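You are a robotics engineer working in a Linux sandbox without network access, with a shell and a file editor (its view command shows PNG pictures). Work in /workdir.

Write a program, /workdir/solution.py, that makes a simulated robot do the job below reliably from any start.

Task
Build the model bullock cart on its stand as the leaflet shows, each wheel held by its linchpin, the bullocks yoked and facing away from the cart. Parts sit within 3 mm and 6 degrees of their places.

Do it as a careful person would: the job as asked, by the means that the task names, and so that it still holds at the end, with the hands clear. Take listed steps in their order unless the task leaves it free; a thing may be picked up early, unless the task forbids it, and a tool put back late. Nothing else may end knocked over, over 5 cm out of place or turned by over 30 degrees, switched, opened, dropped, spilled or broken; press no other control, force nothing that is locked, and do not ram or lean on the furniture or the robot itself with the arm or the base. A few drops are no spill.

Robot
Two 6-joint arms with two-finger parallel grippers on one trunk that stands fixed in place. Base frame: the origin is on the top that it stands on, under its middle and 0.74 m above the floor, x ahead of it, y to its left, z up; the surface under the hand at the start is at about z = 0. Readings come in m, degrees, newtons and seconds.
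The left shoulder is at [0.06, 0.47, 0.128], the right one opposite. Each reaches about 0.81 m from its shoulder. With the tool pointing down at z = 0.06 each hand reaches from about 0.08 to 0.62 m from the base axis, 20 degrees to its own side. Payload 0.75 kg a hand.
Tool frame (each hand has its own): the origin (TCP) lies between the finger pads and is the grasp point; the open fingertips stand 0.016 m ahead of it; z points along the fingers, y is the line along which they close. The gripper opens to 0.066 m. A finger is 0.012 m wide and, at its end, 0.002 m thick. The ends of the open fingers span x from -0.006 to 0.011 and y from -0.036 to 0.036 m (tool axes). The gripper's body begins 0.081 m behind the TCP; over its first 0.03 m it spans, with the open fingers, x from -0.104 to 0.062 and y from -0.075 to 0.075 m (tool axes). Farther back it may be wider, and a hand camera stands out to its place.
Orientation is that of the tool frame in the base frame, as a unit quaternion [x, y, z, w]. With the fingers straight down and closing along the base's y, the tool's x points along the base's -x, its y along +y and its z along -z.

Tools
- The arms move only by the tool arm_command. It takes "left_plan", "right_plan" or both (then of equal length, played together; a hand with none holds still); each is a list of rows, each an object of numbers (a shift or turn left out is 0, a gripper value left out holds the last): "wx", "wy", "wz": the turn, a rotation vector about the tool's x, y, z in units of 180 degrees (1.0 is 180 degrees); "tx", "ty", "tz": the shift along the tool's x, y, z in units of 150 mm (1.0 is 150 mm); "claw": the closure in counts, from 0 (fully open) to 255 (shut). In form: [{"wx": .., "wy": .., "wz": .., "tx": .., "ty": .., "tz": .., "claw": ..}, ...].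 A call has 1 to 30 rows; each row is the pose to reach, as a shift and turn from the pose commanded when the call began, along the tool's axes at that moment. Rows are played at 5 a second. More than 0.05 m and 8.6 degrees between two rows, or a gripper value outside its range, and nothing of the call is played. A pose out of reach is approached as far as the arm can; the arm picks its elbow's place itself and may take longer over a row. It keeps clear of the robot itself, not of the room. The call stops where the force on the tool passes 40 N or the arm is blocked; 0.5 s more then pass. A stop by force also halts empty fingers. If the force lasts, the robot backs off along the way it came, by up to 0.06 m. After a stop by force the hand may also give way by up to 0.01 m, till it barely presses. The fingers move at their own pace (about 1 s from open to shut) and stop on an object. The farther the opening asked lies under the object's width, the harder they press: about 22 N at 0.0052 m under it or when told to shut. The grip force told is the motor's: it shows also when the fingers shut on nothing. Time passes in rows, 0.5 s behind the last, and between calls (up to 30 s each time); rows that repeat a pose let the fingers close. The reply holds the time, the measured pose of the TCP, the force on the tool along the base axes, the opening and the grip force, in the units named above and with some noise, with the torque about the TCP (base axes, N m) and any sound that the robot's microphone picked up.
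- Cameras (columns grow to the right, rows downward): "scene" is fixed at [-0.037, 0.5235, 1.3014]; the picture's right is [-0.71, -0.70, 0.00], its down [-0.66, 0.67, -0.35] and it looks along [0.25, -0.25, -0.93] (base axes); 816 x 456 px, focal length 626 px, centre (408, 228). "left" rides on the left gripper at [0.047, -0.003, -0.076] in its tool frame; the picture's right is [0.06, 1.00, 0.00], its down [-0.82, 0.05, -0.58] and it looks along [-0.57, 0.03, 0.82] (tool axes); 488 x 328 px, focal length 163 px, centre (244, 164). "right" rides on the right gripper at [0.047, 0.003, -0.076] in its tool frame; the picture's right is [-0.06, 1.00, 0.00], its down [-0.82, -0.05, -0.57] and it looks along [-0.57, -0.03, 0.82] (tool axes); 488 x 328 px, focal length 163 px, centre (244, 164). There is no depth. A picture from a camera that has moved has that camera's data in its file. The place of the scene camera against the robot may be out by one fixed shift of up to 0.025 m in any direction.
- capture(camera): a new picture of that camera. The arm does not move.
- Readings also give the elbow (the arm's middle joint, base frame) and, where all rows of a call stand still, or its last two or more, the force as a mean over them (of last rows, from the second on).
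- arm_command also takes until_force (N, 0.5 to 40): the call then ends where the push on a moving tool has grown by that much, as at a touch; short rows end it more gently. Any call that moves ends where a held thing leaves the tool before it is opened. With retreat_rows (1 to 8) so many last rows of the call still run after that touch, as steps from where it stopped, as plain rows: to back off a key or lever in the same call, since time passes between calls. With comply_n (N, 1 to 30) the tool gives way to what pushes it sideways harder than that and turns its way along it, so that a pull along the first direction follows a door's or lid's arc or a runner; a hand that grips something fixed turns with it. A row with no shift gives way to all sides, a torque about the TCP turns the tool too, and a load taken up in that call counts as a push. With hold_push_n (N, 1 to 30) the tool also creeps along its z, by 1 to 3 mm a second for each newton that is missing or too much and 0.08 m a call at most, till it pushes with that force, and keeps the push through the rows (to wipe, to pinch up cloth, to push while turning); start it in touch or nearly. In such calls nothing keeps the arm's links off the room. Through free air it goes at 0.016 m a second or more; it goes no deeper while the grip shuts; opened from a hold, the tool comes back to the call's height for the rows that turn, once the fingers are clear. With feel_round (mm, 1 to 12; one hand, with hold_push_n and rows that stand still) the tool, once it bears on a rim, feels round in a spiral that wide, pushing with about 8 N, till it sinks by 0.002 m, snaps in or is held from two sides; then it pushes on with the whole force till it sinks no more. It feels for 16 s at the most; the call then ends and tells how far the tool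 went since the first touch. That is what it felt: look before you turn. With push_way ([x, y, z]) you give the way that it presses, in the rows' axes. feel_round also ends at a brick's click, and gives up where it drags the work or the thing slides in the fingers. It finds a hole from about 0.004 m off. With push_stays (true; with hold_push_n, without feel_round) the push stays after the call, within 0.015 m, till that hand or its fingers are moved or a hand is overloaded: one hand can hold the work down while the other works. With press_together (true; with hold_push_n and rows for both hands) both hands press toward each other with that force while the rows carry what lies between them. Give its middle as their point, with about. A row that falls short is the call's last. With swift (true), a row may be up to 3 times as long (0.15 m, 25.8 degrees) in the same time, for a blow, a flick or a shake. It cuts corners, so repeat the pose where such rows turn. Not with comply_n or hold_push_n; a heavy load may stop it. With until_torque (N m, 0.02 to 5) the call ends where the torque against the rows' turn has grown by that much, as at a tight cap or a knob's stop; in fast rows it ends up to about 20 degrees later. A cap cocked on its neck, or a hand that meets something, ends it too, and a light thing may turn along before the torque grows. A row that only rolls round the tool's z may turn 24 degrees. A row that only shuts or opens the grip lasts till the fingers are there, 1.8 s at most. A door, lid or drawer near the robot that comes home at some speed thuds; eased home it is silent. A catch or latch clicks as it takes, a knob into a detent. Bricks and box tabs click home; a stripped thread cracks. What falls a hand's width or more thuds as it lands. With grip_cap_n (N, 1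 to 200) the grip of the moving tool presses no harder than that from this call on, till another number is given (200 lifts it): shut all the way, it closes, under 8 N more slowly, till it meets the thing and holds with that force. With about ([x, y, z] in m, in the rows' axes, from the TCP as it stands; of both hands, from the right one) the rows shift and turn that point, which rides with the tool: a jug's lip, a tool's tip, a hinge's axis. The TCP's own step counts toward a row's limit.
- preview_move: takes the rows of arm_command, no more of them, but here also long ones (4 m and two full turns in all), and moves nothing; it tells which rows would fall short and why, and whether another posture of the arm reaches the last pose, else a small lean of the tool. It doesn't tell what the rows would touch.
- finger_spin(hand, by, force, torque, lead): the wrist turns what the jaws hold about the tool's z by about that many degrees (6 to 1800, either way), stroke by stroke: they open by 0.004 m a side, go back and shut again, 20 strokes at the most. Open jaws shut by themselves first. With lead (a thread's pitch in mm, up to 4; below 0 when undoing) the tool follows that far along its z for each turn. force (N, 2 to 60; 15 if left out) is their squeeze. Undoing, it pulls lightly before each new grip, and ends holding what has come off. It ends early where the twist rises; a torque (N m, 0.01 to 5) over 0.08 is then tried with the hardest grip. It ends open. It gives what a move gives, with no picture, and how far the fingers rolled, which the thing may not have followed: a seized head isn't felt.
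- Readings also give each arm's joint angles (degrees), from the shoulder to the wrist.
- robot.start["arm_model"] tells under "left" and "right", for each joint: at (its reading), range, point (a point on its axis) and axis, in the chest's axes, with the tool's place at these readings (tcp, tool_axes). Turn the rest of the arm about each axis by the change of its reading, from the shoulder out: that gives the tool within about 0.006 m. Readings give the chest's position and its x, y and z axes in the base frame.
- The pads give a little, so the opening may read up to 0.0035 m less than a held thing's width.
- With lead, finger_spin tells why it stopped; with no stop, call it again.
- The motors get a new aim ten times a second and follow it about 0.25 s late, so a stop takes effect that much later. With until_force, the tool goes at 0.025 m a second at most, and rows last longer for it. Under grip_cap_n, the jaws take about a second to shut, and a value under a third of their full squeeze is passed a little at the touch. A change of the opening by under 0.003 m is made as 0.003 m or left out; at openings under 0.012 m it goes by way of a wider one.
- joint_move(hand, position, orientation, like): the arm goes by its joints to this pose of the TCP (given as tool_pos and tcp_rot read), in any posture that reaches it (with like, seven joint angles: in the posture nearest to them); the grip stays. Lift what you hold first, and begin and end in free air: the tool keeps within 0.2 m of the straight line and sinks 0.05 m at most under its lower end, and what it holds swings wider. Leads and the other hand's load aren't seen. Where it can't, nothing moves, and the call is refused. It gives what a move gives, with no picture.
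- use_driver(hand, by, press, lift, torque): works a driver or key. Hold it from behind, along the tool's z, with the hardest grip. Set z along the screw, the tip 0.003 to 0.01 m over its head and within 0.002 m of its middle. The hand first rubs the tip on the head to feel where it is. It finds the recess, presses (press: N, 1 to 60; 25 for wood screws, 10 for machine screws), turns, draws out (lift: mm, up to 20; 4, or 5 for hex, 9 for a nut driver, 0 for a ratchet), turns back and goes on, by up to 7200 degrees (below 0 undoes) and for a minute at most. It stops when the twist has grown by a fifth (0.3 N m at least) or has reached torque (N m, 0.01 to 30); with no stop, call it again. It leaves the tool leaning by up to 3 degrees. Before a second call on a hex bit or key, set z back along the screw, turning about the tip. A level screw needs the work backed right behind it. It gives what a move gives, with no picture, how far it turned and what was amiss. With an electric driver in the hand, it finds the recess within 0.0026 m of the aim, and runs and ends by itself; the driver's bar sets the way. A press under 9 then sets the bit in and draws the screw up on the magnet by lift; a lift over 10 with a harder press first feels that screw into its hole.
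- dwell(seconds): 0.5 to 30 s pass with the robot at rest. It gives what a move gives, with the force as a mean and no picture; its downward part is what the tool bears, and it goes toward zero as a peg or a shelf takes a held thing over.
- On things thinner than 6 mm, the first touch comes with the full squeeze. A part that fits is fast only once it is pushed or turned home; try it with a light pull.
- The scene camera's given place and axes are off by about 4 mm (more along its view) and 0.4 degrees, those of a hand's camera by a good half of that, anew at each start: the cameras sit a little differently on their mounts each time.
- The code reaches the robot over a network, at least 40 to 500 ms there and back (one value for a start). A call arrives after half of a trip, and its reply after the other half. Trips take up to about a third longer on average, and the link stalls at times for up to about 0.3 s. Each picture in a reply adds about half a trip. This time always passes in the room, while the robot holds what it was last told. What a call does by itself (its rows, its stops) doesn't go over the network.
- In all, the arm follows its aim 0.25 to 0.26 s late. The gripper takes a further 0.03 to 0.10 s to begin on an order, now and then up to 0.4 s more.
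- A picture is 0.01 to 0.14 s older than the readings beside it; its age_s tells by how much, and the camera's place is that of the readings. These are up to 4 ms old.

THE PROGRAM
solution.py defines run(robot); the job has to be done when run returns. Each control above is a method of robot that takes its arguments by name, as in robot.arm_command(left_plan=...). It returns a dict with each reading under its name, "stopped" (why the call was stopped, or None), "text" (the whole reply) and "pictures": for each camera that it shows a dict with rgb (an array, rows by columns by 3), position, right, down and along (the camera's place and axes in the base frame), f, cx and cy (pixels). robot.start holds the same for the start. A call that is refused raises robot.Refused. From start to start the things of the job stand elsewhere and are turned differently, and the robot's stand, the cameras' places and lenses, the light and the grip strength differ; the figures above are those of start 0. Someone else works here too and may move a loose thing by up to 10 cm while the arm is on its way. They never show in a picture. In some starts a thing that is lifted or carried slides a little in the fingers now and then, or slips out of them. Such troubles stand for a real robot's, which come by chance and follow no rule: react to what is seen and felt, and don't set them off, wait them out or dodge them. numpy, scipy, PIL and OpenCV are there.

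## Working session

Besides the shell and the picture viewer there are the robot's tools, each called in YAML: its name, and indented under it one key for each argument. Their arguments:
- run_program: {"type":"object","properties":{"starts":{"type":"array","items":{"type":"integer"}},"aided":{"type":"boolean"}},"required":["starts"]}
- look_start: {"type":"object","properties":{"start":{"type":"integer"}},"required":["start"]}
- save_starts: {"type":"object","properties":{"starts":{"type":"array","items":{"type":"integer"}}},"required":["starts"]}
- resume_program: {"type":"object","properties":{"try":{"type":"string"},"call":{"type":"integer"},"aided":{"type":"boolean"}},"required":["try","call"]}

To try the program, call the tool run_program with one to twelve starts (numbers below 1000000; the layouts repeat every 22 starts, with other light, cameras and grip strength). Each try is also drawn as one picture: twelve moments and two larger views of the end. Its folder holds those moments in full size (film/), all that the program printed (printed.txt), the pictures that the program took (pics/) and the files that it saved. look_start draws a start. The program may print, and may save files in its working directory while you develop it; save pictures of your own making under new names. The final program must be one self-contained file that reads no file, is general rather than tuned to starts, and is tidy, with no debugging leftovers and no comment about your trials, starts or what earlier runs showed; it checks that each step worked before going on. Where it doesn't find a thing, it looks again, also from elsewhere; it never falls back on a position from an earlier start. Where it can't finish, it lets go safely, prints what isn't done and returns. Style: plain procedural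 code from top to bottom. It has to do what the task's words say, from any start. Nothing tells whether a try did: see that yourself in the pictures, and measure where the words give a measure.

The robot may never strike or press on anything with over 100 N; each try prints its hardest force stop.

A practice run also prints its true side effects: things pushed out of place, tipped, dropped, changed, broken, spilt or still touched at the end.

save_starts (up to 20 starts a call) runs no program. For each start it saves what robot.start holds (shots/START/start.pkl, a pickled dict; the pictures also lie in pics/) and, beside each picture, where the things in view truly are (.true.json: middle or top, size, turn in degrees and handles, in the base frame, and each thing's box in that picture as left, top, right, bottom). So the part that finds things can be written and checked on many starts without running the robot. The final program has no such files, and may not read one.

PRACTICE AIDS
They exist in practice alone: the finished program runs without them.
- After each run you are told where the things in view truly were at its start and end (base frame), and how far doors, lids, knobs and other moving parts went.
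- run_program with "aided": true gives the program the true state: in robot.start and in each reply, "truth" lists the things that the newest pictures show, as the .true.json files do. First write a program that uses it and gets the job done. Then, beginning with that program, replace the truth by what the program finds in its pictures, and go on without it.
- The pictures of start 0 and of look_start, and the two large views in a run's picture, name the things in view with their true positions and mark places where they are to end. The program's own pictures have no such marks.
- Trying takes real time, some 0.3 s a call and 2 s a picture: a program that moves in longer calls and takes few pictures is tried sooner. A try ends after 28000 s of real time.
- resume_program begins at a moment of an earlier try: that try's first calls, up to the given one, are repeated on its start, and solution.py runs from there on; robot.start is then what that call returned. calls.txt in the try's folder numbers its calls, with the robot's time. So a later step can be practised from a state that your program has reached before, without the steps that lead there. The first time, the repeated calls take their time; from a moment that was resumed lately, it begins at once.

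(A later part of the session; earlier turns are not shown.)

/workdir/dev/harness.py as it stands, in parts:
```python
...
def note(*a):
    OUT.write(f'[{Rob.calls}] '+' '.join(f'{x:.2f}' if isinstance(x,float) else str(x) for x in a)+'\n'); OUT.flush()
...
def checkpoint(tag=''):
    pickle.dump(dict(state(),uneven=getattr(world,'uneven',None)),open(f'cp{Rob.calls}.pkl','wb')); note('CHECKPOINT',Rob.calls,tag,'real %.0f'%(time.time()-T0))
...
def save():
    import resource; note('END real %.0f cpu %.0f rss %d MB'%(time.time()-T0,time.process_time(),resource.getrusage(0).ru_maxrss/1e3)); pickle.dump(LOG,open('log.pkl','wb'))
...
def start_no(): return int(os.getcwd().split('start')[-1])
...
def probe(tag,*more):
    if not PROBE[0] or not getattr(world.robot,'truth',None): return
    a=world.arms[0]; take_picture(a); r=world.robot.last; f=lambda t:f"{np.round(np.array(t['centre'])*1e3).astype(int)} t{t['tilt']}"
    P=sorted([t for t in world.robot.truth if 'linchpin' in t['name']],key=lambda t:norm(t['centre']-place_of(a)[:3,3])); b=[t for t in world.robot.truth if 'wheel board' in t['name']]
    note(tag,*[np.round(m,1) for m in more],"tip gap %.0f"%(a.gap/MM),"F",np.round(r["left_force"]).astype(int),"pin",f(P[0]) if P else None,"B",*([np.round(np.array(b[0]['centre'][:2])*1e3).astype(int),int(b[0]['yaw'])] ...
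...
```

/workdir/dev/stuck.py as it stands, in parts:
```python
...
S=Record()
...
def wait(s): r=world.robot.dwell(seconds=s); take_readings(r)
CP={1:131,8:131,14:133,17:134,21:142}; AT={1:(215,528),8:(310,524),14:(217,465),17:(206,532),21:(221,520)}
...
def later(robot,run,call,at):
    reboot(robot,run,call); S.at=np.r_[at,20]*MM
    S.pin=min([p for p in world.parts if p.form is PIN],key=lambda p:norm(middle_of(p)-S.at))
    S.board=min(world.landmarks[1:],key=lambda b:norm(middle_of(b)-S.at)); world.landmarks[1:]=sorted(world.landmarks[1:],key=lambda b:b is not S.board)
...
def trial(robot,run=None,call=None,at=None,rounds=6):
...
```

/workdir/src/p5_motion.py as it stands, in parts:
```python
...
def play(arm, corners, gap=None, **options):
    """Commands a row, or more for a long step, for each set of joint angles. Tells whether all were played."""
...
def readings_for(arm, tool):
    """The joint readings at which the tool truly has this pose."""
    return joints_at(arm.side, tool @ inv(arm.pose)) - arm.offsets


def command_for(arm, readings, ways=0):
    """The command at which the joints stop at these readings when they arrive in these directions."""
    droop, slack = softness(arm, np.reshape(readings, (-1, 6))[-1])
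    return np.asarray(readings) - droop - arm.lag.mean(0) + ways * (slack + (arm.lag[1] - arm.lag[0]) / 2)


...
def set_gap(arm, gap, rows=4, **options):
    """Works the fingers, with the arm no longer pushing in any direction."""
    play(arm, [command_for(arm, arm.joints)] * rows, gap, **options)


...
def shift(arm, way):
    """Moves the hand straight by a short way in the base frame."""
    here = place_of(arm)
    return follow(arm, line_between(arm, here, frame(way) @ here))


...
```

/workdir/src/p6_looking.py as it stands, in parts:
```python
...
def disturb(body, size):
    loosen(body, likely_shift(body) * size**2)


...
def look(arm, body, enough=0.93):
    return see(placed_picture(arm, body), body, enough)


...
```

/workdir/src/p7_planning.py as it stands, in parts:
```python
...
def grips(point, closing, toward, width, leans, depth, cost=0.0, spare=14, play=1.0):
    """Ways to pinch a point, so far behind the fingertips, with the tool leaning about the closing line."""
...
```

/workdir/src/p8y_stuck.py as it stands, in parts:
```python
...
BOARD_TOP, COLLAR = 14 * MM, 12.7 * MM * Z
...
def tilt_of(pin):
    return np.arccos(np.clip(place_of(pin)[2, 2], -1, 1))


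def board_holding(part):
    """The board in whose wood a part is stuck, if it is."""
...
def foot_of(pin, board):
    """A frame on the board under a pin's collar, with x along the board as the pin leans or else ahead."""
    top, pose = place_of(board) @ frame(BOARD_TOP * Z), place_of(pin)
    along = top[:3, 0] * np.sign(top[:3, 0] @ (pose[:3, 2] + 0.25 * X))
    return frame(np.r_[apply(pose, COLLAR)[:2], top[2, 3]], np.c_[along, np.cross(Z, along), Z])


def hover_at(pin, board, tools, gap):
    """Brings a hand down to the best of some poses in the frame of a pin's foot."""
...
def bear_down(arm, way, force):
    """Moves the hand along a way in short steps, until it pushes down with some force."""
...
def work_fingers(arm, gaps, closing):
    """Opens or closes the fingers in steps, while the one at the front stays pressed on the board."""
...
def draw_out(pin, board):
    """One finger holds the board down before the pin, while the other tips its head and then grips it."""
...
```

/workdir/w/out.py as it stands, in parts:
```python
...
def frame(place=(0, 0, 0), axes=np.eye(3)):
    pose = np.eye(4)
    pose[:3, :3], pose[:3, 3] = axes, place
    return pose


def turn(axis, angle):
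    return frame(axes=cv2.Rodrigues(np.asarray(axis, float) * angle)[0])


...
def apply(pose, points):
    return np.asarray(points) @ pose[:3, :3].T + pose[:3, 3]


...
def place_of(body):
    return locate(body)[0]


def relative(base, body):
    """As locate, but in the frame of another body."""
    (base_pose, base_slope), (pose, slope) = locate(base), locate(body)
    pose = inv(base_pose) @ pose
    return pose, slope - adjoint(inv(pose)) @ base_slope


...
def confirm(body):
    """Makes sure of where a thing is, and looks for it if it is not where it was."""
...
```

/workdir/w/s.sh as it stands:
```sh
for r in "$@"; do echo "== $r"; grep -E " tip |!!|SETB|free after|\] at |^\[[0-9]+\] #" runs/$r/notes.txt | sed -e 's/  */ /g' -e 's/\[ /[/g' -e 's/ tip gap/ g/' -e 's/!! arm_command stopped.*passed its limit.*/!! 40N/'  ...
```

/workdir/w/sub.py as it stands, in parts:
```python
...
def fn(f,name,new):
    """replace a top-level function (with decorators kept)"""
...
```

```bash
cd /workdir; cat dev/harness.py; sed -n 1,208p src/p6_looking.py
```

```text
"""development only: logging, truth"""
from lib import *
import lib,os
LOG=[]; T0=time.time(); NPIC=[0]; TRUTH={}
np.set_printoptions(precision=2,suppress=True,linewidth=200)
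OUT=open('notes.txt','w') if os.getcwd().startswith('/workdir/runs') else sys.stdout
def note(*a):
    OUT.write(f'[{Rob.calls}] '+' '.join(f'{x:.2f}' if isinstance(x,float) else str(x) for x in a)+'\n'); OUT.flush()
def say(*a): note(*a); print(f'[{Rob.calls}]',*[f'{x:.2f}' if isinstance(x,float) else x for x in a])
class Rob:
    calls=0
    def __init__(s,robot): s.r=robot; s.start=robot.start; s.Refused=robot.Refused; s.keep(robot.start); s.last=robot.start
    def keep(s,r):
        if r.get('truth'):
            s.truth=r['truth']
            for t in r['truth']: TRUTH.setdefault(t['name'],[]).append(t)
    def __getattr__(s,n):
        if n.startswith('__'): raise AttributeError(n)
        def f(**kw):
            r=getattr(s.r,n)(**kw); Rob.calls+=1; s.keep(r)
            if n!='capture': s.last=r
            if r.get('stopped') or 'out of reach' in r.get('text',''): note('!!',n,r.get('stopped'),' '.join(l for l in r['text'].split('\n') if not l.startswith(('left_','right_','chest')))[:400])
            return r
        return f
def state():
    return dict(span=world.span,uneven=None,doubt=world.doubt.copy(),bodies={b.name:dict(pose=b.pose.copy(),parent=b.parent and b.parent.name,known=b.known,**({k:np.copy(getattr(b,k)) for k in('joints','offsets','lag','command','gap')} if b.side else {}),
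        held=b.held.name if b.side and b.held else None,extra={k:v for k,v in vars(b).items() if k in('done','tries','misses','goal')}) for b in world.bodies})
def restore(S):
    world.doubt=S['doubt'].copy(); world.span=S.get('span',(-1,1)); world.uneven=S.get('uneven') or cKDTree([(9,9)]); N={b.name:b for b in world.bodies}
    for n,d in S['bodies'].items():
        b=N[{'left board':'first board','right board':'second board'}.get(n,n)]; b.pose=d['pose'].copy(); b.parent=N.get(d['parent']); b.known=d['known']; vars(b).update(d.get('extra',{}))
        if b.side:
            for k in('joints','offsets','lag','command'): setattr(b,k,d[k].copy())
            b.gap=float(d['gap']); b.form=hand_shape(b.gap); b.held=N.get(d['held'])
def checkpoint(tag=''):
    pickle.dump(dict(state(),uneven=getattr(world,'uneven',None)),open(f'cp{Rob.calls}.pkl','wb')); note('CHECKPOINT',Rob.calls,tag,'real %.0f'%(time.time()-T0))
_take=lib.take_picture
def take_picture(arm):
    p=_take(arm); p.n=len(LOG)
    with open('rgb.bin','ab') as f: f.write(p.rgb.astype(np.uint8).tobytes())
    LOG.append(dict(call=Rob.calls,side=arm.side,f=p.f,centre=p.centre,state=state(),fits=[],truth=getattr(world.robot,'truth',None)))
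    return p
def log_try(b,g,ev): pass
lib.log_try=log_try
def log_fit(p,body,fit,good,extra=0):
    if fit: fit.extra=extra
    if not hasattr(p,'n'): return
    if fit:
        LOG[p.n]['fits'].append(Record(name=body.name,uv=fit.edges.uv.astype(np.float32),good=fit.edges.good,ok=good,text=f'{body.name} n{fit.count} s{fit.support:.2f} m{fit.merit:.2f} e{fit.evidence:.1f} x{getattr(fit,"surprise",0):.0f}'+(' WIDE' if np.any(getattr(fit,'extra',0)) else ''),pose=fit.pose))
        if (body not in world.landmarks and not getattr(body,'done',0) and not body.side) or (not good and fit.count>60) or (good and np.any(fit.extra)): note(f' pic{p.n}',p.arm.side[0],LOG[p.n]['fits'][-1].text,'' if good else 'REJECT')
    elif body not in world.landmarks and not getattr(body,'done',0) and not body.side: note(f' pic{p.n}',p.arm.side[0],body.name,'not in view')
def save():
    import resource; note('END real %.0f cpu %.0f rss %d MB'%(time.time()-T0,time.process_time(),resource.getrusage(0).ru_maxrss/1e3)); pickle.dump(LOG,open('log.pkl','wb'))
lib.note=note; lib.log_fit=log_fit; lib.take_picture=take_picture
def Rz(d): return turn(Z,d*DEG)
def truth_pose(t):
    n=t['name']; c=np.array(t['centre']); y=t.get('yaw',0); up=t.get('tilt',0)<45; f=t.get('foot_top_z',[0])[0]
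    at=lambda R,mid:frame(c-R[:3,:3]@np.array(mid)*MM)@R
    if n=='cart stand': return frame(c*[1,1,0])@Rz(y-90)
    if 'board' in n: return frame(c*[1,1,0])@Rz(y+90)
    if n=='cart leaflet': return frame((c[0]-.0965,c[1],0))@Rz(y+90)
    if n=='cart wheel': return at(Rz(y)@turn(X,np.pi/2) if not up else Rz(y),(0,0,0))
    if n=='brass linchpin': return at(Rz(y) if up else Rz(y)@turn(X,np.pi/2),(0,0,18.5))
    if 'doll' in n: return at(Rz(y),(0,0,20.7))
    if 'bullock' in n: return at(Rz(y-90),(10,0,42.7))
    if n=='cart bed': return at(Rz(y-90),(-9.5,0,13))
    if 'rail' in n: return at(Rz(y+90),(0,0,21.5))
    if 'yoke' in n: return at(Rz(y+90),(0,0,5))
lib.say=say; lib.checkpoint=checkpoint
NAMES={'cart stand':['stand'],'cart wheel board':['first board'],'cart body board':['second board'],'cart leaflet':['leaflet'],'cart wheel':['left wheel','right wheel'],'brass linchpin':['left linchpin','right linchpin'],'white toy bullock':['white bullock'],'black toy bullock':['black bullock'],'cart bed':['bed'],'cart side rail':['left rail','right rail'],'green peg doll':['doll'],'cart yoke':['yoke']}
def init_truth():
    B={b.name:b for b in world.things}
    for n,T in TRUTH.items():
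        for t in sorted(T,key=lambda t:t['centre'][1]):
            free=[B[k] for k in NAMES.get(n,[]) if not B[k].known]
            if free and not any(B[k].known and norm(middle_of(B[k])-t['centre'])<.015 for k in NAMES[n]):
                b=free[0]; put(b,truth_pose(t),spread((2,2,.3),(.05,.05,1)) if b in world.landmarks else spread(1.5,1.5))
def calib():
    init_truth()
    for a,pts in zip(world.arms,([(.33,.2,.02),(.35,.42,.02),(.22,.55,.02),(.2,.36,.02),(.35,.1,.02)],[(.35,-.04,.02),(.35,.12,.02),(.3,-.1,.02)])):
        see(take_picture(a),a,0); park(a.other)
        for p in pts:
            V,c=views_of(a,np.array(p),(.22,.3),10,45); travel(a,V[min(5,len(V)-1)]); look(a); init_truth()
        set_gap(a,.02); see(take_picture(a),a,0); set_gap(a,.066)
        note(a.side,a.offsets/DEG,to_twist(inv(MOUNTS[a.side])@a.camera.pose)*U6)
    say('unknown',[b.name for b in world.things if not b.known])
def start_no(): return int(os.getcwd().split('start')[-1])
def survey_truth():
    init_truth()
    for a in world.arms: see(take_picture(a),a,0)
    for a,pts in zip(world.arms,([(.38,.2),(.4,.42),(.22,.55),(.22,.35),(.22,.12)],[(.4,-.02),(.36,-.17),(.22,-.08),(.3,.12)])):
        park(a.other)
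        for p in pts:
            V,c=views_of(a,np.r_[p,.02],(.26,.31),0,35); travel_to_any(a,V[:5]); look(a); init_truth()
        set_gap(a,.02); see(take_picture(a),a,0); set_gap(a,.066)
    say('unknown',[b.name for b in world.things if not b.known])
def resume(robot,run,call):
    """continue lib.run from a checkpoint of an earlier try"""
    def set_up_(r):
        keep=lib.renew_command; lib.renew_command=lambda a:None
        _set_up(Record(start=pickle.load(open('/workdir/shots/0/start.pkl','rb')))); lib.renew_command=keep; world.robot=r
    def survey_():
        restore(pickle.load(open(f'/workdir/runs/{run}/cp{call}.pkl','rb'))); Rob.calls=call
    lib.set_up=set_up_; lib.survey=survey_; lib.run(Rob(robot))
_set_up=lib.set_up

def true_tilt(b):
    T=[t for t in getattr(world.robot,'truth',[]) if b.name in NAMES.get(t['name'],[])]
    if not T: return 'TRUE ?'
    t=min(T,key=lambda t:norm(t['centre']-middle_of(b))); return f"TRUE {t.get('tilt')} {t['centre']}"
lib.true_tilt=true_tilt
def reboot(robot,run,call):
    """state of a checkpoint, without running the job"""
    keep=lib.renew_command; lib.renew_command=lambda a:None
    _set_up(Record(start=pickle.load(open('/workdir/shots/0/start.pkl','rb')))); lib.renew_command=keep; world.robot=Rob(robot); list_things()
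    restore(pickle.load(open(f'/workdir/runs/{run}/cp{call}.pkl','rb'))); Rob.calls=call
    return {b.name:b for b in world.bodies}
def quick(robot,sides=('left',)):
    """calibrate from the truth with a few pictures"""
    set_up(Rob(robot)); list_things(); init_truth(); world.floor=.09
    for a,pts in zip(world.arms,([(.38,.2),(.38,.42),(.25,.55),(.25,.35)],[(.4,-.02),(.36,-.17),(.22,-.08),(.3,.12)])):
        if a.side not in sides: continue
        for gap in (.02,.066): set_gap(a,gap); see(take_picture(a),a,0)
        park(a.other)
        for p in pts:
            V,c=views_of(a,np.r_[p,.02],(.24,.29),0,35); travel_to_any(a,V[:5]); placed_picture(a,None if 0 else a.camera); init_truth()
    world.floor=0
    return {b.name:b for b in world.bodies}
def tr(*names):
    return ' | '.join(f"{t['name'][-8:]} {np.round(np.array(t['centre'])*1e3)} t{t.get('tilt')} y{t.get('yaw')}" for t in world.robot.truth if any(n in t['name'] for n in names))
def drop_test(robot,names,seed=0):
    """let go of some parts in mid-air, once each, to practise finding them again"""
    ch=np.random.default_rng(seed); todo={n:ch.choice(['show','aim']) for n in names}; _show,_aim=lib.show,lib.aim
    def drop(arm,part,phase):
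        if todo.get(part.name)==phase:
            del todo[part.name]; say('TEST DROP',part.name,phase,middle_of(part)/MM); set_gap(arm,.066); lose(arm); shift(arm,Z*.03); raise Loss('dropped')
    def show(arm,part): _show(arm,part); drop(arm,part,'show')
    def aim(arm,part,w): drop(arm,part,'aim'); return _aim(arm,part,w)
    lib.show=show; lib.aim=aim
PROBE=[True]
def probe(tag,*more):
    if not PROBE[0] or not getattr(world.robot,'truth',None): return
    a=world.arms[0]; take_picture(a); r=world.robot.last; f=lambda t:f"{np.round(np.array(t['centre'])*1e3).astype(int)} t{t['tilt']}"
    P=sorted([t for t in world.robot.truth if 'linchpin' in t['name']],key=lambda t:norm(t['centre']-place_of(a)[:3,3])); b=[t for t in world.robot.truth if 'wheel board' in t['name']]
    note(tag,*[np.round(m,1) for m in more],"tip gap %.0f"%(a.gap/MM),"F",np.round(r["left_force"]).astype(int),"pin",f(P[0]) if P else None,"B",*([np.round(np.array(b[0]['centre'][:2])*1e3).astype(int),int(b[0]['yaw'])] if b else []))
lib.probe=probe


# ---------------------------------------------------------------- looking

MOUNTS = {"left": from_twist([0.04705, -0.0027, -0.0752, -0.48996, -0.46076, 1.45931]),
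          "right": from_twist([0.04705, 0.0028, -0.0766, -0.46829, -0.49793, 1.57509])}
MOUNT_DOUBT, READING_DOUBT = spread(2, 0.3), np.diag((np.array([1.5, 1, 1, 4, 1.2, 1.5]) * DEG) ** 2)
CLEAR_RAY = unit(np.array([-0.2, 0, 1]))


def upright(x, y, z, heading=0):
    """A tool pose with the fingers down."""
    return frame((x, y, z)) @ turn(Z, heading * DEG) @ turn(Y, np.pi)


def set_up(robot):
    world.robot, world.chance, world.doubt = robot, np.random.default_rng(1), np.zeros((0, 0))
    world.bodies, world.things, world.arms = [], [], []
    world.floor, world.span, world.knocks, world.uneven = 0, (-1, 1), 0, cKDTree([(0, 0)])
    for side, s in zip(SHOULDER, SIDES):
        arm = new_body(side, None, frame(), WOBBLE)
        arm.side, arm.held, arm.bound_for, arm.home = side, None, [], upright(0.27, 0.42 * s, 0.2)
        arm.joints, arm.offsets, arm.lag, arm.run_ups = np.zeros(6), np.zeros(6), np.zeros((2, 6)), 0
        arm.offset_slot = new_states(READING_DOUBT)
        arm.camera = new_body(side + " camera", None, MOUNTS[side], MOUNT_DOUBT, arm)
        world.arms.append(arm)
    take_readings(robot.start)
    for arm, other in zip(world.arms, world.arms[::-1]):
        arm.other = other
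        renew_command(arm)
        arm.lens = as_picture(arm, robot.start["pictures"][arm.side])


def new_thing(name, form, twins=(frame(),), rests=[(0, 0, 0)]):
    body = new_body(name, form, frame(), spread(1, 1))
    body.known, body.cover, body.twins = False, skin(form), np.array(twins)
    body.rests = resting_poses(form, body.twins, rests)
    world.things.append(body)
    return body


def put(body, pose, doubt, parent=None):
    """Forgets where a thing was and takes it to be at this pose, with a doubt given in the base's axes."""
    world.doubt[body.slot], world.doubt[:, body.slot] = 0, 0
    body.pose, body.parent, body.known = pose, parent, True
    loosen(body, own_doubt(body, doubt, frame(middle_of(body))))


def postures():
    return [(arm.joints, arm.form) for arm in world.arms]


def as_picture(arm, shot):
    return Record(arm=arm, postures=postures(), rgb=np.ascontiguousarray(shot["rgb"], np.uint8), f=shot["f"],
                  centre=np.array([shot["cx"], shot["cy"]]) - 0.5)


def take_picture(arm):
    return as_picture(arm, world.robot.capture(camera=arm.side)["pictures"][arm.side])


def own_hand(arm):
    """The hand as it blocks the view of its own camera."""
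    return arm.form, inv(arm.camera.pose)


def middle_of(body):
    return apply(place_of(body), body.form.middle)


def share_in_view(picture, body):
    """The share of a body that is in the picture and not behind the fingers."""
    points = apply(relative(picture.arm.camera, body)[0], body.cover[::7, :3])
    return (in_frame(picture, pixels(picture, points)) & ~hidden(*own_hand(picture.arm), points)).mean()


SLID, JOGGED, SLIPPED = spread((2.5, 2.5, 0), (0, 0, 1.2)), spread(1.5, 3), spread((1.3, 0.4, 1.3), (1.3, 4, 1.3))
ROCKING = adjoint(frame(7.7 * MM * Z)) @ np.r_[0, 0, 0, 5 * DEG * Y]


def likely_shift(body):
    """The doubt of a body that was disturbed. A held one mostly slides down between the pads."""
    if body.form is PIN and body.parent is world.stand:
        return spread((0.15, 0.15, 0.8), 0.4) + np.outer(ROCKING, ROCKING)
    if body.parent in world.arms:
        tool = place_of(body.parent)
        down = np.r_[tool[2, :3] * (1, 0, 1) * 2 * MM, 0, 0, 0]
        return own_doubt(body, SLIPPED + np.outer(down, down), tool @ frame((TIP - 5 * Z) * MM))
    return own_doubt(body, SLID if body in world.landmarks else JOGGED, frame(middle_of(body)))


def disturb(body, size):
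    loosen(body, likely_shift(body) * size**2)


def is_sound(fit):
    return bool(fit.count >= 15 and fit.surprise < 45 and fit.support > max(0.5, 0.48 - 0.55 * fit.evidence))


def outdoes(fit, other):
    """Whether a fit from farther afield is so much better that the body must have moved."""
    margin = 0.025 + 0.4 / len(fit.edges.uv) ** 0.5
    return fit.score > other.score + margin and (fit.support > other.support + 0.03 or not is_sound(other))


def see(picture, body, enough=0.93):
    """Fits a body, farther afield till enough of its outline is borne out, and takes that in. None: not in view."""
    best, extra = None, 0
    for wider in (0, 1, 3.5):
        fit = fit_body(picture, body, likely_shift(body) * wider**2)
        if fit and (not best or outdoes(fit, best)):
            best, extra = fit, likely_shift(body) * wider**2
        if not best or is_sound(best) * (1 if best.merit > 0.72 else best.support) >= enough:
            break
    good = best and is_sound(best)
    log_fit(picture, body, best, good, extra)
    if good:
        loosen(body, extra)
        take_fit(picture, body, best)
        body.misses = 0
    elif best and best.edges.weight.sum() > 40:
        body.misses += 1
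    return good


def placed_picture(arm, body):
    """A new picture for a body, with the camera placed by the landmarks and by the hand that holds the body."""
    picture = take_picture(arm)
    for mark in world.landmarks + [world.bed] * world.bed.done:
        if mark.known and mark is not body:
            see(picture, mark, 0.6 if mark.form is BOARD else 0.85)
    if body is arm.other.held:
        see(picture, arm.other, 0)
    return picture


def look(arm, body, enough=0.93):
    return see(placed_picture(arm, body), body, enough)


def views_of(arm, point, distances, steepest, flattest):
    """Tool poses, the easiest first, from which the camera looks past the fingers at a point."""
    chance, count = world.chance, 2500
    angles = np.c_[chance.uniform(0, 360, count), 180 - chance.uniform(steepest, flattest, count),
                   chance.uniform(0, 360, count)]
    tools = np.tile(frame(), (count, 1, 1))
    tools[:, :3, :3] = Rotation.from_euler("ZYZ", angles, degrees=True).as_matrix()
    seen_at = arm.camera.pose[:3, 3] + CLEAR_RAY * chance.uniform(*distances, (count, 1))
    tools[:, :3, 3] = point - (tools[:, :3, :3] @ seen_at[..., None])[..., 0]
    costs = strain(arm, tools) + 0.25 * abs(joints_at(arm.side, tools) - arm.joints).max(1)
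    costs[norm((tools[:, :3, 3] - SHOULDER[arm.side])[:, :2], axis=1) < 0.17] = np.inf
    order = np.argsort(costs)[:min(200, np.isfinite(costs).sum())]
    scene = obstacles(arm=arm.other if arm.other.held else None)
    order = order[room(scene, tools[order], load_balls(arm), 0.02) > 16 * MM]
    return tools[order], costs[order]


def view_gain(arm, tool, body, ahead):
    """How much a picture from this pose would tell of a body, once that and its holder have moved ahead."""
    view = inv(tool @ arm.camera.pose)
    others = [other for other in world.things if other.known and other is not body]
    blockers = [own_hand(arm)] + [(other.form, view @ place_of(other)) for other in others]
    if arm.other.held:
        blockers.append((arm.other.form, view @ ahead @ place_of(arm.other)))
    edges = outline(arm.lens, body.form, view @ ahead @ place_of(body), blockers)
    weight = edges.weight.copy()
    for other in set(others) & set(world.parts) - {getattr(body, "base", None)}:
        weight[hidden(other.form, view @ place_of(other), edges.points * 3)] *= 0.15
    doubt = world.doubt[body.slot, body.slot] + 0.03 * likely_shift(body)
    return np.linalg.slogdet(np.eye(6) + 5 * doubt @ (edges.slope.T * weight) @ edges.slope)[1]


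def good_views(arm, body, distances, ahead=frame()):
    """The tool poses from which an empty hand's camera would learn most about a body."""
    tools, costs = (column[:45] for column in views_of(arm, apply(ahead, middle_of(body)), distances, 10, 100))
    gains = np.array([view_gain(arm, tool, body, ahead) for tool in tools])
    useful = np.flatnonzero(gains > 2)
    note("views", arm.side, body.name, len(useful), len(tools), float(gains.max(initial=0)), distances)
    return tools[useful[np.argsort(1.5 * costs[useful] - gains[useful])[:3]]]


def free_arms(point):
    """The arms that hold nothing, the nearest to a point first."""
    return sorted((arm for arm in world.arms if not arm.held), key=lambda arm: norm(point - SHOULDER[arm.side]))


def view_of(body):
    """A picture of a body from a good place, if a free hand can get to one."""
    near = 0.1 + 0.5 * body.form.radius
    for distances, arm in itertools.product(((near, near + 0.06), (0.2, 0.3)), free_arms(middle_of(body))):
        tools = good_views(arm, body, distances)
        if len(tools) and not arm.other.held:
            park(arm.other)
        if travel_to_any(arm, tools):
            return placed_picture(arm, body)
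    return None


def inspect(body):
    """Looks at a body from a good place. Tells whether it was seen."""
    picture = view_of(body)
    return picture and see(picture, body)


def vagueness(body, base, points):
    """The largest standard deviation of some points of a body against a base."""
    slopes = [adjoint(frame(-point))[:3] @ relative(base, body)[1] for point in points]
    return max(np.linalg.eigvalsh(slope @ world.doubt @ slope.T)[-1] for slope in slopes) ** 0.5
```

```bash
cd /workdir; cat src/p7_planning.py
```

```text
# ---------------------------------------------------------------- the parts and how they may be held


def grips(point, closing, toward, width, leans, depth, cost=0.0, spare=14, play=1.0):
    """Ways to pinch a point, so far behind the fingertips, with the tool leaning about the closing line."""
    found = []
    for lean, s in itertools.product(leans, SIDES):
        ahead = apply(turn(closing, lean * DEG), toward)
        axes = np.c_[np.cross(s * closing, ahead), s * closing, ahead]
        tool = frame(np.array(point) * MM, axes) @ frame((depth * Z - TIP) * MM)
        found.append(Record(tool=tool, pinch=(TIP - depth * Z) * MM, width=width * MM, spare=spare * MM,
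                            cost=cost, play=play))
    return found


def opening(grip):
    return min(grip.width + grip.spare, FULL_GAP)


ROUND = [turn(Z, angle * DEG) for angle in range(0, 360, 15)]
HALF_TURN = [frame(), turn(Z, np.pi)]
UP, OVER, DOWN = (0, 0, 0), (90, 0, 0), (180, 0, 0)
LEANS = range(-60, 61, 15)

# twins: turns after which a part looks the same. rests: turns (degrees) in which it may lie.
# feet: points that enter its seat first. depth: how far they go in. tolerance: how well they are aimed.
# hover: from how far above the seat it is lowered. All in millimetres.
KINDS = {
    "wheel": Record(
        twins=ROUND + [turn(Y, np.pi) @ spin for spin in ROUND], rests=[UP, OVER],
        feet=[(0, 0, 0)], depth=35.5, tolerance=0.7, hover=0,
        grips=grips((0, 36.5, 0), Z, -Y, 5.2, [0], 23.5, 0, 17) + grips((0, 0, 7), Y, -Z, 20.5, [0], 3, 1.5, 10)),
    "pin": Record(
        twins=ROUND, rests=[UP, OVER, DOWN], feet=[(0, 0, 0)], depth=12.5, tolerance=0.3, hover=38,
        grips=grips((0, 0, 29), Y, -Z, 11.5, [0, 15, 30], 6, 0, 10)
        + grips((0, 0, 29), Y, -Z, 11.5, [45, 55], 3, 0.5, 9)
        + grips((0, 0, 29), Y, -Z, 11.5, [70, 90, 105], 2.6, 0.3, 8)
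        + grips((0, 0, 14), Y, -Z, 5.5, [70, 90, 110], 3.3, 0.5, 8, 0.6)
        + [grip for x in (-2.5, 0, 2.5) for grip in grips((x, 0, 18.5), Z, Y, 37, [0], 3, 1 + abs(x) / 8, 10, 0.3)]),
    "bullock": Record(
        twins=[frame()], rests=[UP, OVER, (-90, 0, 0)],
        feet=[(-30, 0, 0), (30, 0, 0)], depth=8, tolerance=0.27, hover=15,
        grips=grips((-8, 0, 52), Y, -Z, 25.5, LEANS, 6) + grips((10, 0, 52), Y, -Z, 23, [0, 15, 30, 45, 60], 5, 0.7)
        + grips((-18, 0, 52), Y, -Z, 23, [0, -15, -30, -45, -60], 5, 0.7)
        + [grip for s in SIDES for grip in grips((-8, 0, 52), unit(Y + 0.25 * s * Z), unit(0.25 * s * Y - Z), 26,
                                                 range(-30, 31, 15), 8, 0.8)
           + grips((-8, 0, 52), Z, s * Y, 33, [-20, 0, 20], 5, 1.5) + grips((0, 0, 4), X, s * Y, 59, [0], 4, 2)]),
    "bed": Record(
        twins=[frame()], rests=[UP, DOWN], feet=[(x, 0, 0) for x in PEGS_X], depth=11.5, tolerance=0.45, hover=22,
        grips=grips((-14, 0, 7), Y, -Z, 56, LEANS, 5) + grips((25, 0, 7), Y, -Z, 11.8, [0, 30, 60], 5, 1.5)
        + [grip for x in (-30, -50, -70, -90) for grip in grips((x, 0, 5), Y, Z, 56, [0], 4, 1.5)]
        + [grip for s in SIDES for grip in grips((-50, 24 * s, 6), Z, -s * Y, 12, [0], 12, 2)]),
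    "rail": Record(
        twins=HALF_TURN, rests=[UP, OVER], feet=[(-42, 0, 0), (42, 0, 0)], depth=8, tolerance=0.27, hover=15,
        grips=[grip for x in (0, 13, 26, 38) for grip in grips((x, 0, 40), Y, -Z, 4.7, LEANS, 9, x / 50)]
        + [grip for x in (-25, 25) for grip in grips((x, 0, 21.4), Z, Y, 42.5, [0], 1, 1, 10)]),
    "doll": Record(
        twins=ROUND, rests=[UP, OVER], feet=[(0, 0, 0)], depth=8, tolerance=0.5, hover=15,
        grips=grips((0, 0, 21), Y, -Z, 14, [0, 15, 30, 45, 60], 4) + grips((0, 0, 18), Y, -Z, 14, [75, 90], 3.5, 0.3)
        + grips((0, 0, 7), Y, -Z, 14, [90, 110], 3.5, 0.5)),
    "yoke": Record(
        twins=HALF_TURN + [frame(10 * MM * Z) @ turn(axis, np.pi) for axis in (X, Y)], rests=[UP, (0, 90, 0)],
        feet=[(0, 0, 0)], depth=14, tolerance=0.45, hover=15,
        grips=grips((0, 0, 6), X, -Z, 13, [0, 15, 30, 45], 4) + grips((0, 25, 6), X, -Z, 13, LEANS, 4, 0.5)
        + grips((0, 30, 5), Z, X, 10, [-30, 0, 30], 4, 1)),
}


def new_part(name, kind, form, base, place, way=Z):
    """A part with its seat on a base; way is the direction in which it would come off."""
    part = new_thing(name, form, KINDS[kind].twins, KINDS[kind].rests)
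    part.kind, part.base, part.way = KINDS[kind], base, way
    part.done, part.askew, part.tries, part.presses = False, False, 0, 0
    part.seat = frame(np.array(place) * MM) @ turn(X, np.pi / 2 if kind == "wheel" else 0)
    part.feet, part.depth = np.array(part.kind.feet) * MM, part.kind.depth * MM
    part.tolerance = part.kind.tolerance * MM
    part.blind = np.array([blindness(part, grip) for grip in part.kind.grips])
    return part


def blindness(part, grip):
    """A cost for a grip with which the hand's own camera cannot tell where the part's feet are."""
    arm = world.arms[0]
    view = inv(grip.tool @ arm.camera.pose)
    slope = outline(arm.lens, part.form, view, [(hand_shape(grip.width), inv(arm.camera.pose))]).slope
    carry = adjoint(grip.tool @ frame(TIP * MM))
    doubt = inv(inv(carry @ SLIPPED @ carry.T) + slope.T @ slope / (1 + len(slope) / 50))
    feet = [adjoint(frame(-foot))[:2] for foot in part.feet]
    return 0.8 * np.log1p(max(np.trace(foot @ doubt @ foot.T) for foot in feet) ** 0.5 / part.tolerance)


def list_things():
    """The things of the job; the parts come in the leaflet's order."""
    stand, world.leaflet = new_thing("stand", STAND), new_thing("leaflet", LEAFLET)
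    world.landmarks = [stand, new_thing("first board", BOARD, HALF_TURN), new_thing("second board", BOARD, HALF_TURN)]
    sides = (("left", 1), ("right", -1))
    parts = [new_part(side + " wheel", "wheel", WHEEL, stand, (AXLE_X, 44.3 * s, AXLE_Z), s * Y) for side, s in sides]
    parts += [new_part(side + " linchpin", "pin", PIN, stand, (AXLE_X, PIN_Y * s, 50.5)) for side, s in sides]
    parts += [new_part(coat + " bullock", "bullock", bullock(coat), stand, (72, y, 8))
              for coat, y in (("white", -32), ("black", 32))]
    bed = new_part("bed", "bed", BED, stand, (0, 0, 68))
    parts += [bed] + [new_part(side + " rail", "rail", RAIL, bed, (-75, 22 * s, 4)) for side, s in sides]
    parts += [new_part("doll", "doll", DOLL, bed, (-14, 0, 4)), new_part("yoke", "yoke", YOKE, bed, (YOKE_X, 0, 12))]
    world.stand, world.bed, world.parts = stand, bed, parts


def nearest_seat(part):
    pose, seats = relative(part.base, part)[0], part.seat @ part.twins
    return seats[(seats[:, :3, :3] * pose[:3, :3]).sum((1, 2)).argmax()]


def misfit(part):
    """How far a part is out of its seat along its way and across it, and by what angle it is turned."""
    pose, seat = relative(part.base, part)[0], nearest_seat(part)
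    off = apply(pose, part.form.middle) - apply(seat, part.form.middle)
    turned = to_twist(inv(seat) @ pose)[3:]
    out = off @ part.way
    return out, norm(off - out * part.way), norm(turned[:2] if len(part.twins) >= len(ROUND) else turned)


def is_seated(part):
    out, across, angle = misfit(part)
    if part.form is PIN:
        return bool(abs(out) < 2.4 * MM and across < 3.5 * MM and angle < 14 * DEG)
    return bool(max(abs(out), across) < 2.4 * MM and angle < max(4.8 * DEG, 3 * MM / part.form.radius))


def is_on_axle(part):
    out, across, _ = misfit(part)
    return part.way[2] == 0 and abs(out) < part.depth - 3 * MM and across < 4 * MM


# ---------------------------------------------------------------- planning

STAND_OFF, LET_GO, PASS_COST = 18 * MM, 7 * MM, 2.5


def crowding(clear, least):
    """A cost for balls that are close to something; infinite if one is closer than least."""
    nearest = clear.min(-1)
    cost = np.log1p(np.exp(-np.maximum(clear, 0) / (1.5 * MM)).sum(-1) / 4) + np.clip(2 - nearest / MM, 0, 2)
    return np.where(nearest < least, np.inf, cost)


def cheapest(costs, count):
    return np.argsort(costs)[:min(count, np.isfinite(costs).sum())]


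def reach_costs(arm, scene, tools, gap, way):
    """For each of some tool poses, what it costs to have the hand there and to leave along a way."""
    cover, costs = hand_balls(gap), np.full(len(tools), np.inf)
    rough = np.maximum(strain(arm, tools), strain(arm, frame(1.4 * way) @ tools)) + 1 + tools[:, 2, 2]
    rough += np.maximum(norm(tools[:, :3, 3] - SHOULDER[arm.side], axis=1) - 0.56, 0) / 0.04
    best = cheapest(rough, 300)
    best = best[cheapest(rough[best] + crowding(clearances(scene, tools[best], cover[::7]), 0.5 * MM), 10)]
    costs[best] = rough[best]
    for part, least, weight in ((0, 0.5 * MM, 1), (0.2, 1 * MM, 0.4), (0.5, 1.2 * MM, 0.4), (1, 1.2 * MM, 0.4)):
        best = best[np.isfinite(costs[best])]
        costs[best] += weight * crowding(clearances(scene, frame(way * part) @ tools[best], cover), least)
    return costs


def seat_costs(arm, part, grip, scene):
    base = place_of(part.base)
    way = base[:3, :3] @ part.way * (part.depth + STAND_OFF)
    return grip.cost + reach_costs(arm, scene, base @ part.seat @ part.twins @ grip.tool, grip.width + LET_GO, way)


@lru_cache(200)
def pass_costs(kind, give):
    """For each grip and twin, what it costs to take a part from a hand that has the grip give."""
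    giver = np.vstack([hand_balls(give.width - 1 * MM), hand_balls(give.width + LET_GO)])
    scene = Record(tree=cKDTree(giver[:, :3]), slabs=[], floor=0)
    costs = np.full((len(kind.grips), len(kind.twins)), np.inf)
    for row, take in zip(costs, kind.grips):
        tools = inv(give.tool) @ np.array(kind.twins) @ take.tool
        apart = tools[:, 2, 2] < np.cos(55 * DEG)
        if apart.any():
            shut = hand_balls(take.width - 1 * MM)[1:-len(PALM_BALLS):2]
            clear = clearances(scene, tools[apart], np.vstack([shut, hand_balls(opening(take))[::2]]), -9)
            clear[:, -len(PALM_BALLS) // 2:] -= 12 * MM
            row[apart] = PASS_COST + take.cost + crowding(clear, 2.5 * MM) + 0.3 * abs(tools[apart, 2, 2] + 0.2)
    return costs


def costs_to_finish(part, passes):
    """For each arm and grip, the cost of seating the part after at most so many hand-overs."""
    scene, grips = obstacles(part), part.kind.grips
    costs = {arm: part.blind + [seat_costs(arm, part, grip, scene).min() for grip in grips] for arm in world.arms}
    for _ in range(passes):
        steps = np.array([pass_costs(part.kind, give).min(1) for give in grips])
        costs = {arm: np.minimum(costs[arm], (steps + costs[arm.other]).min(1)) for arm in world.arms}
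    return costs


def vary(costs, part):
    """After failures, the choice is left more and more to chance."""
    return costs + world.chance.uniform(0, min(0.5 * part.tries, 2), np.shape(costs))


def grip_like(grip, **changes):
    return Record(**{**vars(grip), **changes})


def pick_options(arm, part, grip, freedom, scene, way):
    """The costs of a grip on each twin; with some freedom also askew, and with more from any side and opened less.

    The part turns to fit as the fingers shut.
    """
    askew, twins = min(12 * DEG, 4 * MM / grip.width), np.tile(part.twins, (1 + 12 * freedom, 1, 1))
    ranges = np.array([0, 0, 0, askew, 8 * DEG, askew]) * freedom
    if freedom > 1:
        twins, grip = world.chance.choice(twins, 800), grip_like(grip, spare=7 * MM)
        ranges += (3 * MM, 0, 1.5 * MM, 0, 165 * DEG, 0)
    twists = world.chance.uniform(-ranges, ranges, (len(twins), 6))
    twists[:len(part.twins)] = 0
    twists[:, [0, 2, 3, 5]] *= grip.play
    tools = twins @ grip.tool @ motions(frame(), grip.pinch, twists)
    costs = reach_costs(arm, scene, place_of(part) @ tools, opening(grip), way) + grip.cost
    costs = vary(costs + norm(twists / (6 * MM, 1, 3 * MM, askew, 1, askew), axis=1), part)
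    return [(costs[k], grip_like(grip, tool=tools[k])) for k in cheapest(costs, 10)]


def is_reachable(arm, grip, part, way):
    """Whether the robot would let a hand make a grip, with a little to spare from the arm's base."""
    inward = (SHOULDER[arm.side] - middle_of(part)) * (1, 1, 0)
    if norm(inward) > 0.21:
        return True
    if abs(arm.gap - opening(grip)) > 1.5 * MM:
        set_gap(arm, opening(grip))
    tool = frame(2 * MM * unit(inward)) @ place_of(part) @ grip.tool
    return allowed(arm, [line_between(arm, frame(way * out) @ tool, tool) for out in (1.3, 0.9)])


def ways_on(arm, part, grip, finish):
    """For a part held with a grip: the costs of seating each twin, and of passing it to each grip and twin."""
    return (seat_costs(arm, part, grip, obstacles(part)) + blindness(part, grip),
            pass_costs(part.kind, grip) + finish[arm.other][:, None])


def plan_pick(part, way):
    """The arm and the grip with which to take a part that lies still."""
    scene, plans = obstacles(), [(np.inf, None, None)]
    lowest = moved(place_of(part), part.cover)[:, 2].min()
    scene.floor = max(lowest, 0) * (lowest < 4 * MM)
    for freedom, limit in enumerate((PASS_COST + 2, 4 * PASS_COST, np.inf)):
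        finish = costs_to_finish(part, 2 * (freedom > 0))
        options = [(cost + min(finish[arm][g], 10), cost, arm, option)
                   for arm in world.arms for g, grip in enumerate(part.kind.grips)
                   for cost, option in pick_options(arm, part, grip, freedom, scene, way)]
        options = [option for option in sorted(options, key=itemgetter(0))[:100] if option[0] < limit + 3]
        reachable = (option for option in options if is_reachable(*option[2:], part, way))
        for _, cost, arm, grip in itertools.islice(reachable, 1 + 4 * freedom):
            plans.append((cost + min(12, *map(np.min, ways_on(arm, part, grip, finish))), arm, grip))
        cost, arm, grip = min(plans, key=itemgetter(0))
        if cost < limit:
            note("plan", part.name, arm.side, "w", grip.width / MM, grip.tool[:3, 2], len(options), cost, freedom, (place_of(part) @ grip.tool)[:3, 2])
            return arm, grip
    raise Setback("no way to take the " + part.name)


def plan_held(arm, part):
    """Either the pose in which to seat a held part, or else the grip with which the other hand is to take it."""
    grip = Record(tool=inv(part.pose), width=arm.gap + 0.7 * MM, cost=0)
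    seats, passes = (vary(costs, part) for costs in ways_on(arm, part, grip, costs_to_finish(part, 2)))
    note("held", seats.min(), passes.min())
    if seats.min() > max(passes.min(), PASS_COST + 2):
        g, t = np.unravel_index(passes.argmin(), passes.shape)
        return None, grip_like(part.kind.grips[g], tool=part.twins[t] @ part.kind.grips[g].tool)
    if np.isinf(seats.min()):
        raise Setback("no way to seat the " + part.name)
    note("seat", arm.side, seats.min(), (place_of(part.base) @ part.seat @ part.twins[seats.argmin()] @ grip.tool)[:3, 2])
    return part.seat @ part.twins[seats.argmin()], None


def meeting_places(giver, part, grip):
    """Poses of a held part, the best first, at which the other hand can take it with a grip."""
    count = 20000
    poses = np.tile(frame(), (count, 1, 1))
    poses[:, :3, :3] = Rotation.random(count, random_state=world.chance).as_matrix()
    poses[:, :3, 3] = world.chance.uniform((0.24, -0.08, 0.14), (0.38, 0.08, 0.22), (count, 3))
    gives, takes = poses @ inv(part.pose), poses @ grip.tool
    facing = (takes[:, 1, 2] - gives[:, 1, 2]) * np.sign(SHOULDER[giver.side][1])
    costs = strain(giver, gives) + strain(giver.other, takes) - facing + 0.5 * (gives[:, 2, 2] + takes[:, 2, 2])
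    costs += 0.1 * abs(joints_at(giver.side, gives) - giver.joints).max(1)
    best, scene = cheapest(costs, 60), obstacles()
    clear = np.minimum(room(scene, gives[best], load_balls(giver), 0.05),
                       room(scene, takes[best], hand_balls(opening(grip)), 0.05))
    return poses[best[clear > 20 * MM]]


def resting_places(arm, part):
    """Tool poses, the best first, that would leave a held part lying on a free and even place on a board."""
    chance, scene, cover, poses = world.chance, obstacles(), part.cover[::9], []
    for _ in range(3000):
        spot = apply(place_of(chance.choice(world.landmarks[1:])), np.r_[chance.uniform(-0.08, 0.08, 2), 0.017])
        lying = chance.choice(part.rests) @ chance.choice(part.twins)
        poses.append(frame(spot) @ turn(Z, chance.uniform(0, 7)) @ lying)
    poses = np.array(poses)[room(scene, frame(22 * MM * Z) @ poses, cover) > 20 * MM]
    uneven = np.array([(world.uneven.query(moved(pose, cover)[:, :2])[0] < 15 * MM).mean() for pose in poses])
    tools = (poses @ inv(part.pose))[uneven <= np.percentile(np.r_[uneven, 1], 20)]
    return tools[cheapest(reach_costs(arm, scene, tools, arm.gap + LET_GO, 30 * MM * Z), 5)]
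```

```bash
cd /workdir; cp -r src w/src_c9; cat >> dev/stuck.py <<'EOF'
def lean_hand(arm, axis, angles, pressing):
    here = place_of(arm); tip = apply(here, FINGERTIPS)[0]; last = arm.joints
    for angle in angles:
        q = readings_for(arm, frame(tip) @ turn(axis, angle * DEG) @ frame(-tip) @ here)
        c = command_for(arm, q, np.sign(q - last) * (abs(q - last) > .002)) + pressing; last = q
        ok = play(arm, [c, c]); probe('lean', angle, (apply(place_of(arm), FINGERTIPS)[0] - tip) / MM)
def pry(robot):
    n=start_no(); later(robot,f'042_start{n}',CP[n],AT[n]); pin=S.pin; confirm(pin); board=board_holding(pin)
    s=-1 if n==1 else 1
    start=frame(np.array([-16*s,0,2])*MM)@turn(Y,-8*s*DEG)
    arm=hover_at(pin,board,start@np.array([g.tool for g in grips((0,0,0),X,-Z,0,[0],0)]),0)
    axis=foot_of(pin,board)[:3,1]*s
    bear_down(arm,-14*MM*Z,13); pressing=arm.command-command_for(arm,arm.joints); note('# pressing',pressing/DEG)
    lean_hand(arm,axis,np.arange(4,29,4),pressing)
    lean_hand(arm,axis,-np.arange(7,29,7),pressing)
    bear_down(arm,-10*MM*Z,18); checkpoint('leaned')
    for _ in range(8):
        wait(8); disturb(pin,1.5); seen=look(arm,pin)
        probe("hold", bool(seen), relative(board, pin)[0][:3, 3] / MM, tilt_of(pin) / DEG)
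    checkpoint('held')
    lean_hand(arm,axis,np.arange(6,50,6),pressing)
    shift(arm,35*MM*Z); set_gap(arm,.03); probe('off'); checkpoint('end')
EOF
cat > solution.py <<'EOF'
import sys; sys.path.insert(0,'/workdir/dev')
from stuck import *
def run(robot):
  try: pry(robot)
  finally: save()
EOF
```

```text
(no output)
```

resume_program:
  try: "042_start14"
  call: 133
  aided: true

```text
start 14: the program crashed; ended at 251 s after 4 calls; force stops 0; side effects: none; picture: runs/060_start14/film.png
truly, at the start (base frame, m): cart stand middle [0.327, 0.197, 0.04], turned -91.0 degrees; cart wheel middle [0.393, 0.521, 0.044], turned 1.0 degrees; brass linchpin middle [0.236, 0.608, 0.006], turned -137.0 degrees; cart side rail middle [0.403, -0.085, 0.026], turned -88.0 degrees; cart wheel middle [0.394, 0.446, 0.044], turned 1.0 degrees; brass linchpin middle [0.217, 0.465, 0.02], turned 97.0 degrees; cart side rail middle [0.406, -0.14, 0.026], turned -88.0 degrees; white toy bullock middle [0.384, 0.366, 0.047], turned -89.0 degrees; black toy bullock middle [0.401, -0.025, 0.047], turned -88.0 degrees; cart bed middle [0.333, 0.037, 0.035], turned -88.0 degrees; cart yoke middle [0.254, -0.096, 0.027], turned -88.0 degrees; green peg doll middle [0.254, 0.395, 0.025], turned -89.0 degrees; cart body board middle [0.332, -0.043, 0.011], turned -88.0 degrees; green cloth middle [0.388, -0.278, 0.024], its own corners [[0.388, -0.267, 0.001], [0.304, -0.326, 0.002], [0.439, -0.246, 0.033], [0.515, -0.295, 0.001]], 17% lying open; cart leaflet middle [0.61, 0.19, 0.133], turned -90.0 degrees; cart wheel board middle [0.334, 0.445, 0.007], turned -89.0 degrees
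truly, at the end (base frame, m): cart stand middle [0.327, 0.197, 0.04], turned -91.0 degrees; cart wheel middle [0.393, 0.241, 0.057], turned 178.0 degrees; brass linchpin middle [0.236, 0.608, 0.006], turned -137.0 degrees; cart side rail middle [0.403, -0.085, 0.026], turned -88.0 degrees; cart wheel middle [0.392, 0.152, 0.057], turned 179.0 degrees; brass linchpin middle [0.218, 0.465, 0.02], turned 97.0 degrees; cart side rail middle [0.406, -0.14, 0.026], turned -88.0 degrees; white toy bullock middle [0.384, 0.366, 0.047], turned -89.0 degrees; black toy bullock middle [0.401, -0.025, 0.047], turned -88.0 degrees; cart bed middle [0.333, 0.037, 0.035], turned -88.0 degrees; cart yoke middle [0.254, -0.096, 0.027], turned -88.0 degrees; green peg doll middle [0.254, 0.395, 0.025], turned -89.0 degrees; cart wheel board middle [0.334, 0.445, 0.007], turned -89.0 degrees; yellow plug middle [0.259, -0.434, 0.02], turned -90.0 degrees; yellow plug middle [0.259, -0.392, 0.02], turned -90.0 degrees; green plug middle [0.259, -0.476, 0.02], turned -90.0 degrees
Traceback (most recent call last):
  File "solution.py", line 4, in run
    try: pry(robot)
         ~~~^^^^^^^
  File "/workdir/dev/stuck.py", line 187, in pry
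    arm=hover_at(pin,board,start@np.array([g.tool for g in grips((0,0,0),X,-Z,0,[0],0)]),0)
  File "/workdir/src/p8y_stuck.py", line 41, in hover_at
    raise Setback("no room to work the %s loose" % pin.name)
lib.Setback: no room to work the right linchpin loose
```

```bash
cd /workdir; sh w/s.sh 060_start14
```

```text
== 060_start14
```

```bash
cd /workdir; cat w/sub.py; python3 - <<'EOF'
import sys; sys.path.insert(0,'w')
from sub import *
fn('p8y','work_fingers','''def work_fingers(arm, gap, closing):
    """Opens or closes the fingers, while the one at the front stays where it is."""
    step = readings_for(arm, frame(closing * (arm.gap - gap) / 2) @ place_of(arm)) - arm.joints
    play(arm, [arm.command + step] * 3, gap)
    probe("fingers")  # dev
''')
fn('p8y','draw_out','''def draw_out(pin, board):
    """One finger holds the board down before the pin, while the other tips its head and then grips it."""
    wide, lean = 28 * MM, turn(Y, 20 * DEG)
    between = frame(np.array([13, 0, 2.5]) * MM) @ lean @ frame(-wide / 2 * X)
    arm = hover_at(pin, board, between @ np.array([grip.tool for grip in grips((0, 0, 0), X, -Z, 0, [0], 0)]), wide)
    closing = (foot_of(pin, board) @ lean)[:3, 0]
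    for _ in range(12):
        world.knocks = 0
        bear_down(arm, -12 * MM * Z, 17)
        if tilt_of(pin) < 10 * DEG:
            work_fingers(arm, 13 * MM, closing)
            work_fingers(arm, wide, closing)
            disturb(pin, 2)
        else:
            world.robot.dwell(seconds=8)
        disturb(pin, 1.5)
        disturb(board, 1)
        seen = look(arm, pin)
        probe("hold", bool(seen), relative(board, pin)[0][:3, 3] / MM, tilt_of(pin) / DEG)  # dev
        if seen and relative(board, pin)[0][2, 3] > BOARD_TOP - 3 * MM:
            work_fingers(arm, 16 * MM, closing)
            play(arm, [arm.command] * 4, 0)
            probe("shut")  # dev
            shift(arm, 7 * MM * Z)
            probe("lifted")  # dev
            set_gap(arm, wide)
            break
    shift(arm, 35 * MM * Z)
    probe("off")  # dev
''')
EOF
cat > solution.py <<'EOF'
import sys; sys.path.insert(0,'/workdir/dev')
from stuck import *
def run(robot):
  try: trial(robot,rounds=1)
  finally: save()
EOF
sed -n '/def work_fingers/,/def press_flat/p' src/p8y_stuck.py | head -12
```

```text
def sub(f,a,b,n=1):
    f=f if '/' in f else __import__('glob').glob('/workdir/src/'+f+'_*.py')[0]
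    s=open(f).read(); assert s.count(a)>=1,(f,a); assert n==0 or s.count(a)==1,('many',f,a); open(f,'w').write(s.replace(a,b))
def fn(f,name,new):
    """replace a top-level function (with decorators kept)"""
    import re
    f=__import__('glob').glob('/workdir/src/'+f+'_*.py')[0]; s=open(f).read()
    m=re.search(r'^def '+name+r'\(.*?(?=\n\n\n|\n\Z|\Z)',s,re.S|re.M); assert m,name
    if new.strip(): s=s[:m.start()]+new.strip('\n')+s[m.end():]
    else: s=s[:m.start()].rstrip('\n')+s[m.end():]
    open(f,'w').write(s)
def work_fingers(arm, gap, closing):
    """Opens or closes the fingers, while the one at the front stays where it is."""
    step = readings_for(arm, frame(closing * (arm.gap - gap) / 2) @ place_of(arm)) - arm.joints
    play(arm, [arm.command + step] * 3, gap)
    probe("fingers")  # dev


def draw_out(pin, board):
    """One finger holds the board down before the pin, while the other tips its head and then grips it."""
    wide, lean = 28 * MM, turn(Y, 20 * DEG)
    between = frame(np.array([13, 0, 2.5]) * MM) @ lean @ frame(-wide / 2 * X)
    arm = hover_at(pin, board, between @ np.array([grip.tool for grip in grips((0, 0, 0), X, -Z, 0, [0], 0)]), wide)
```

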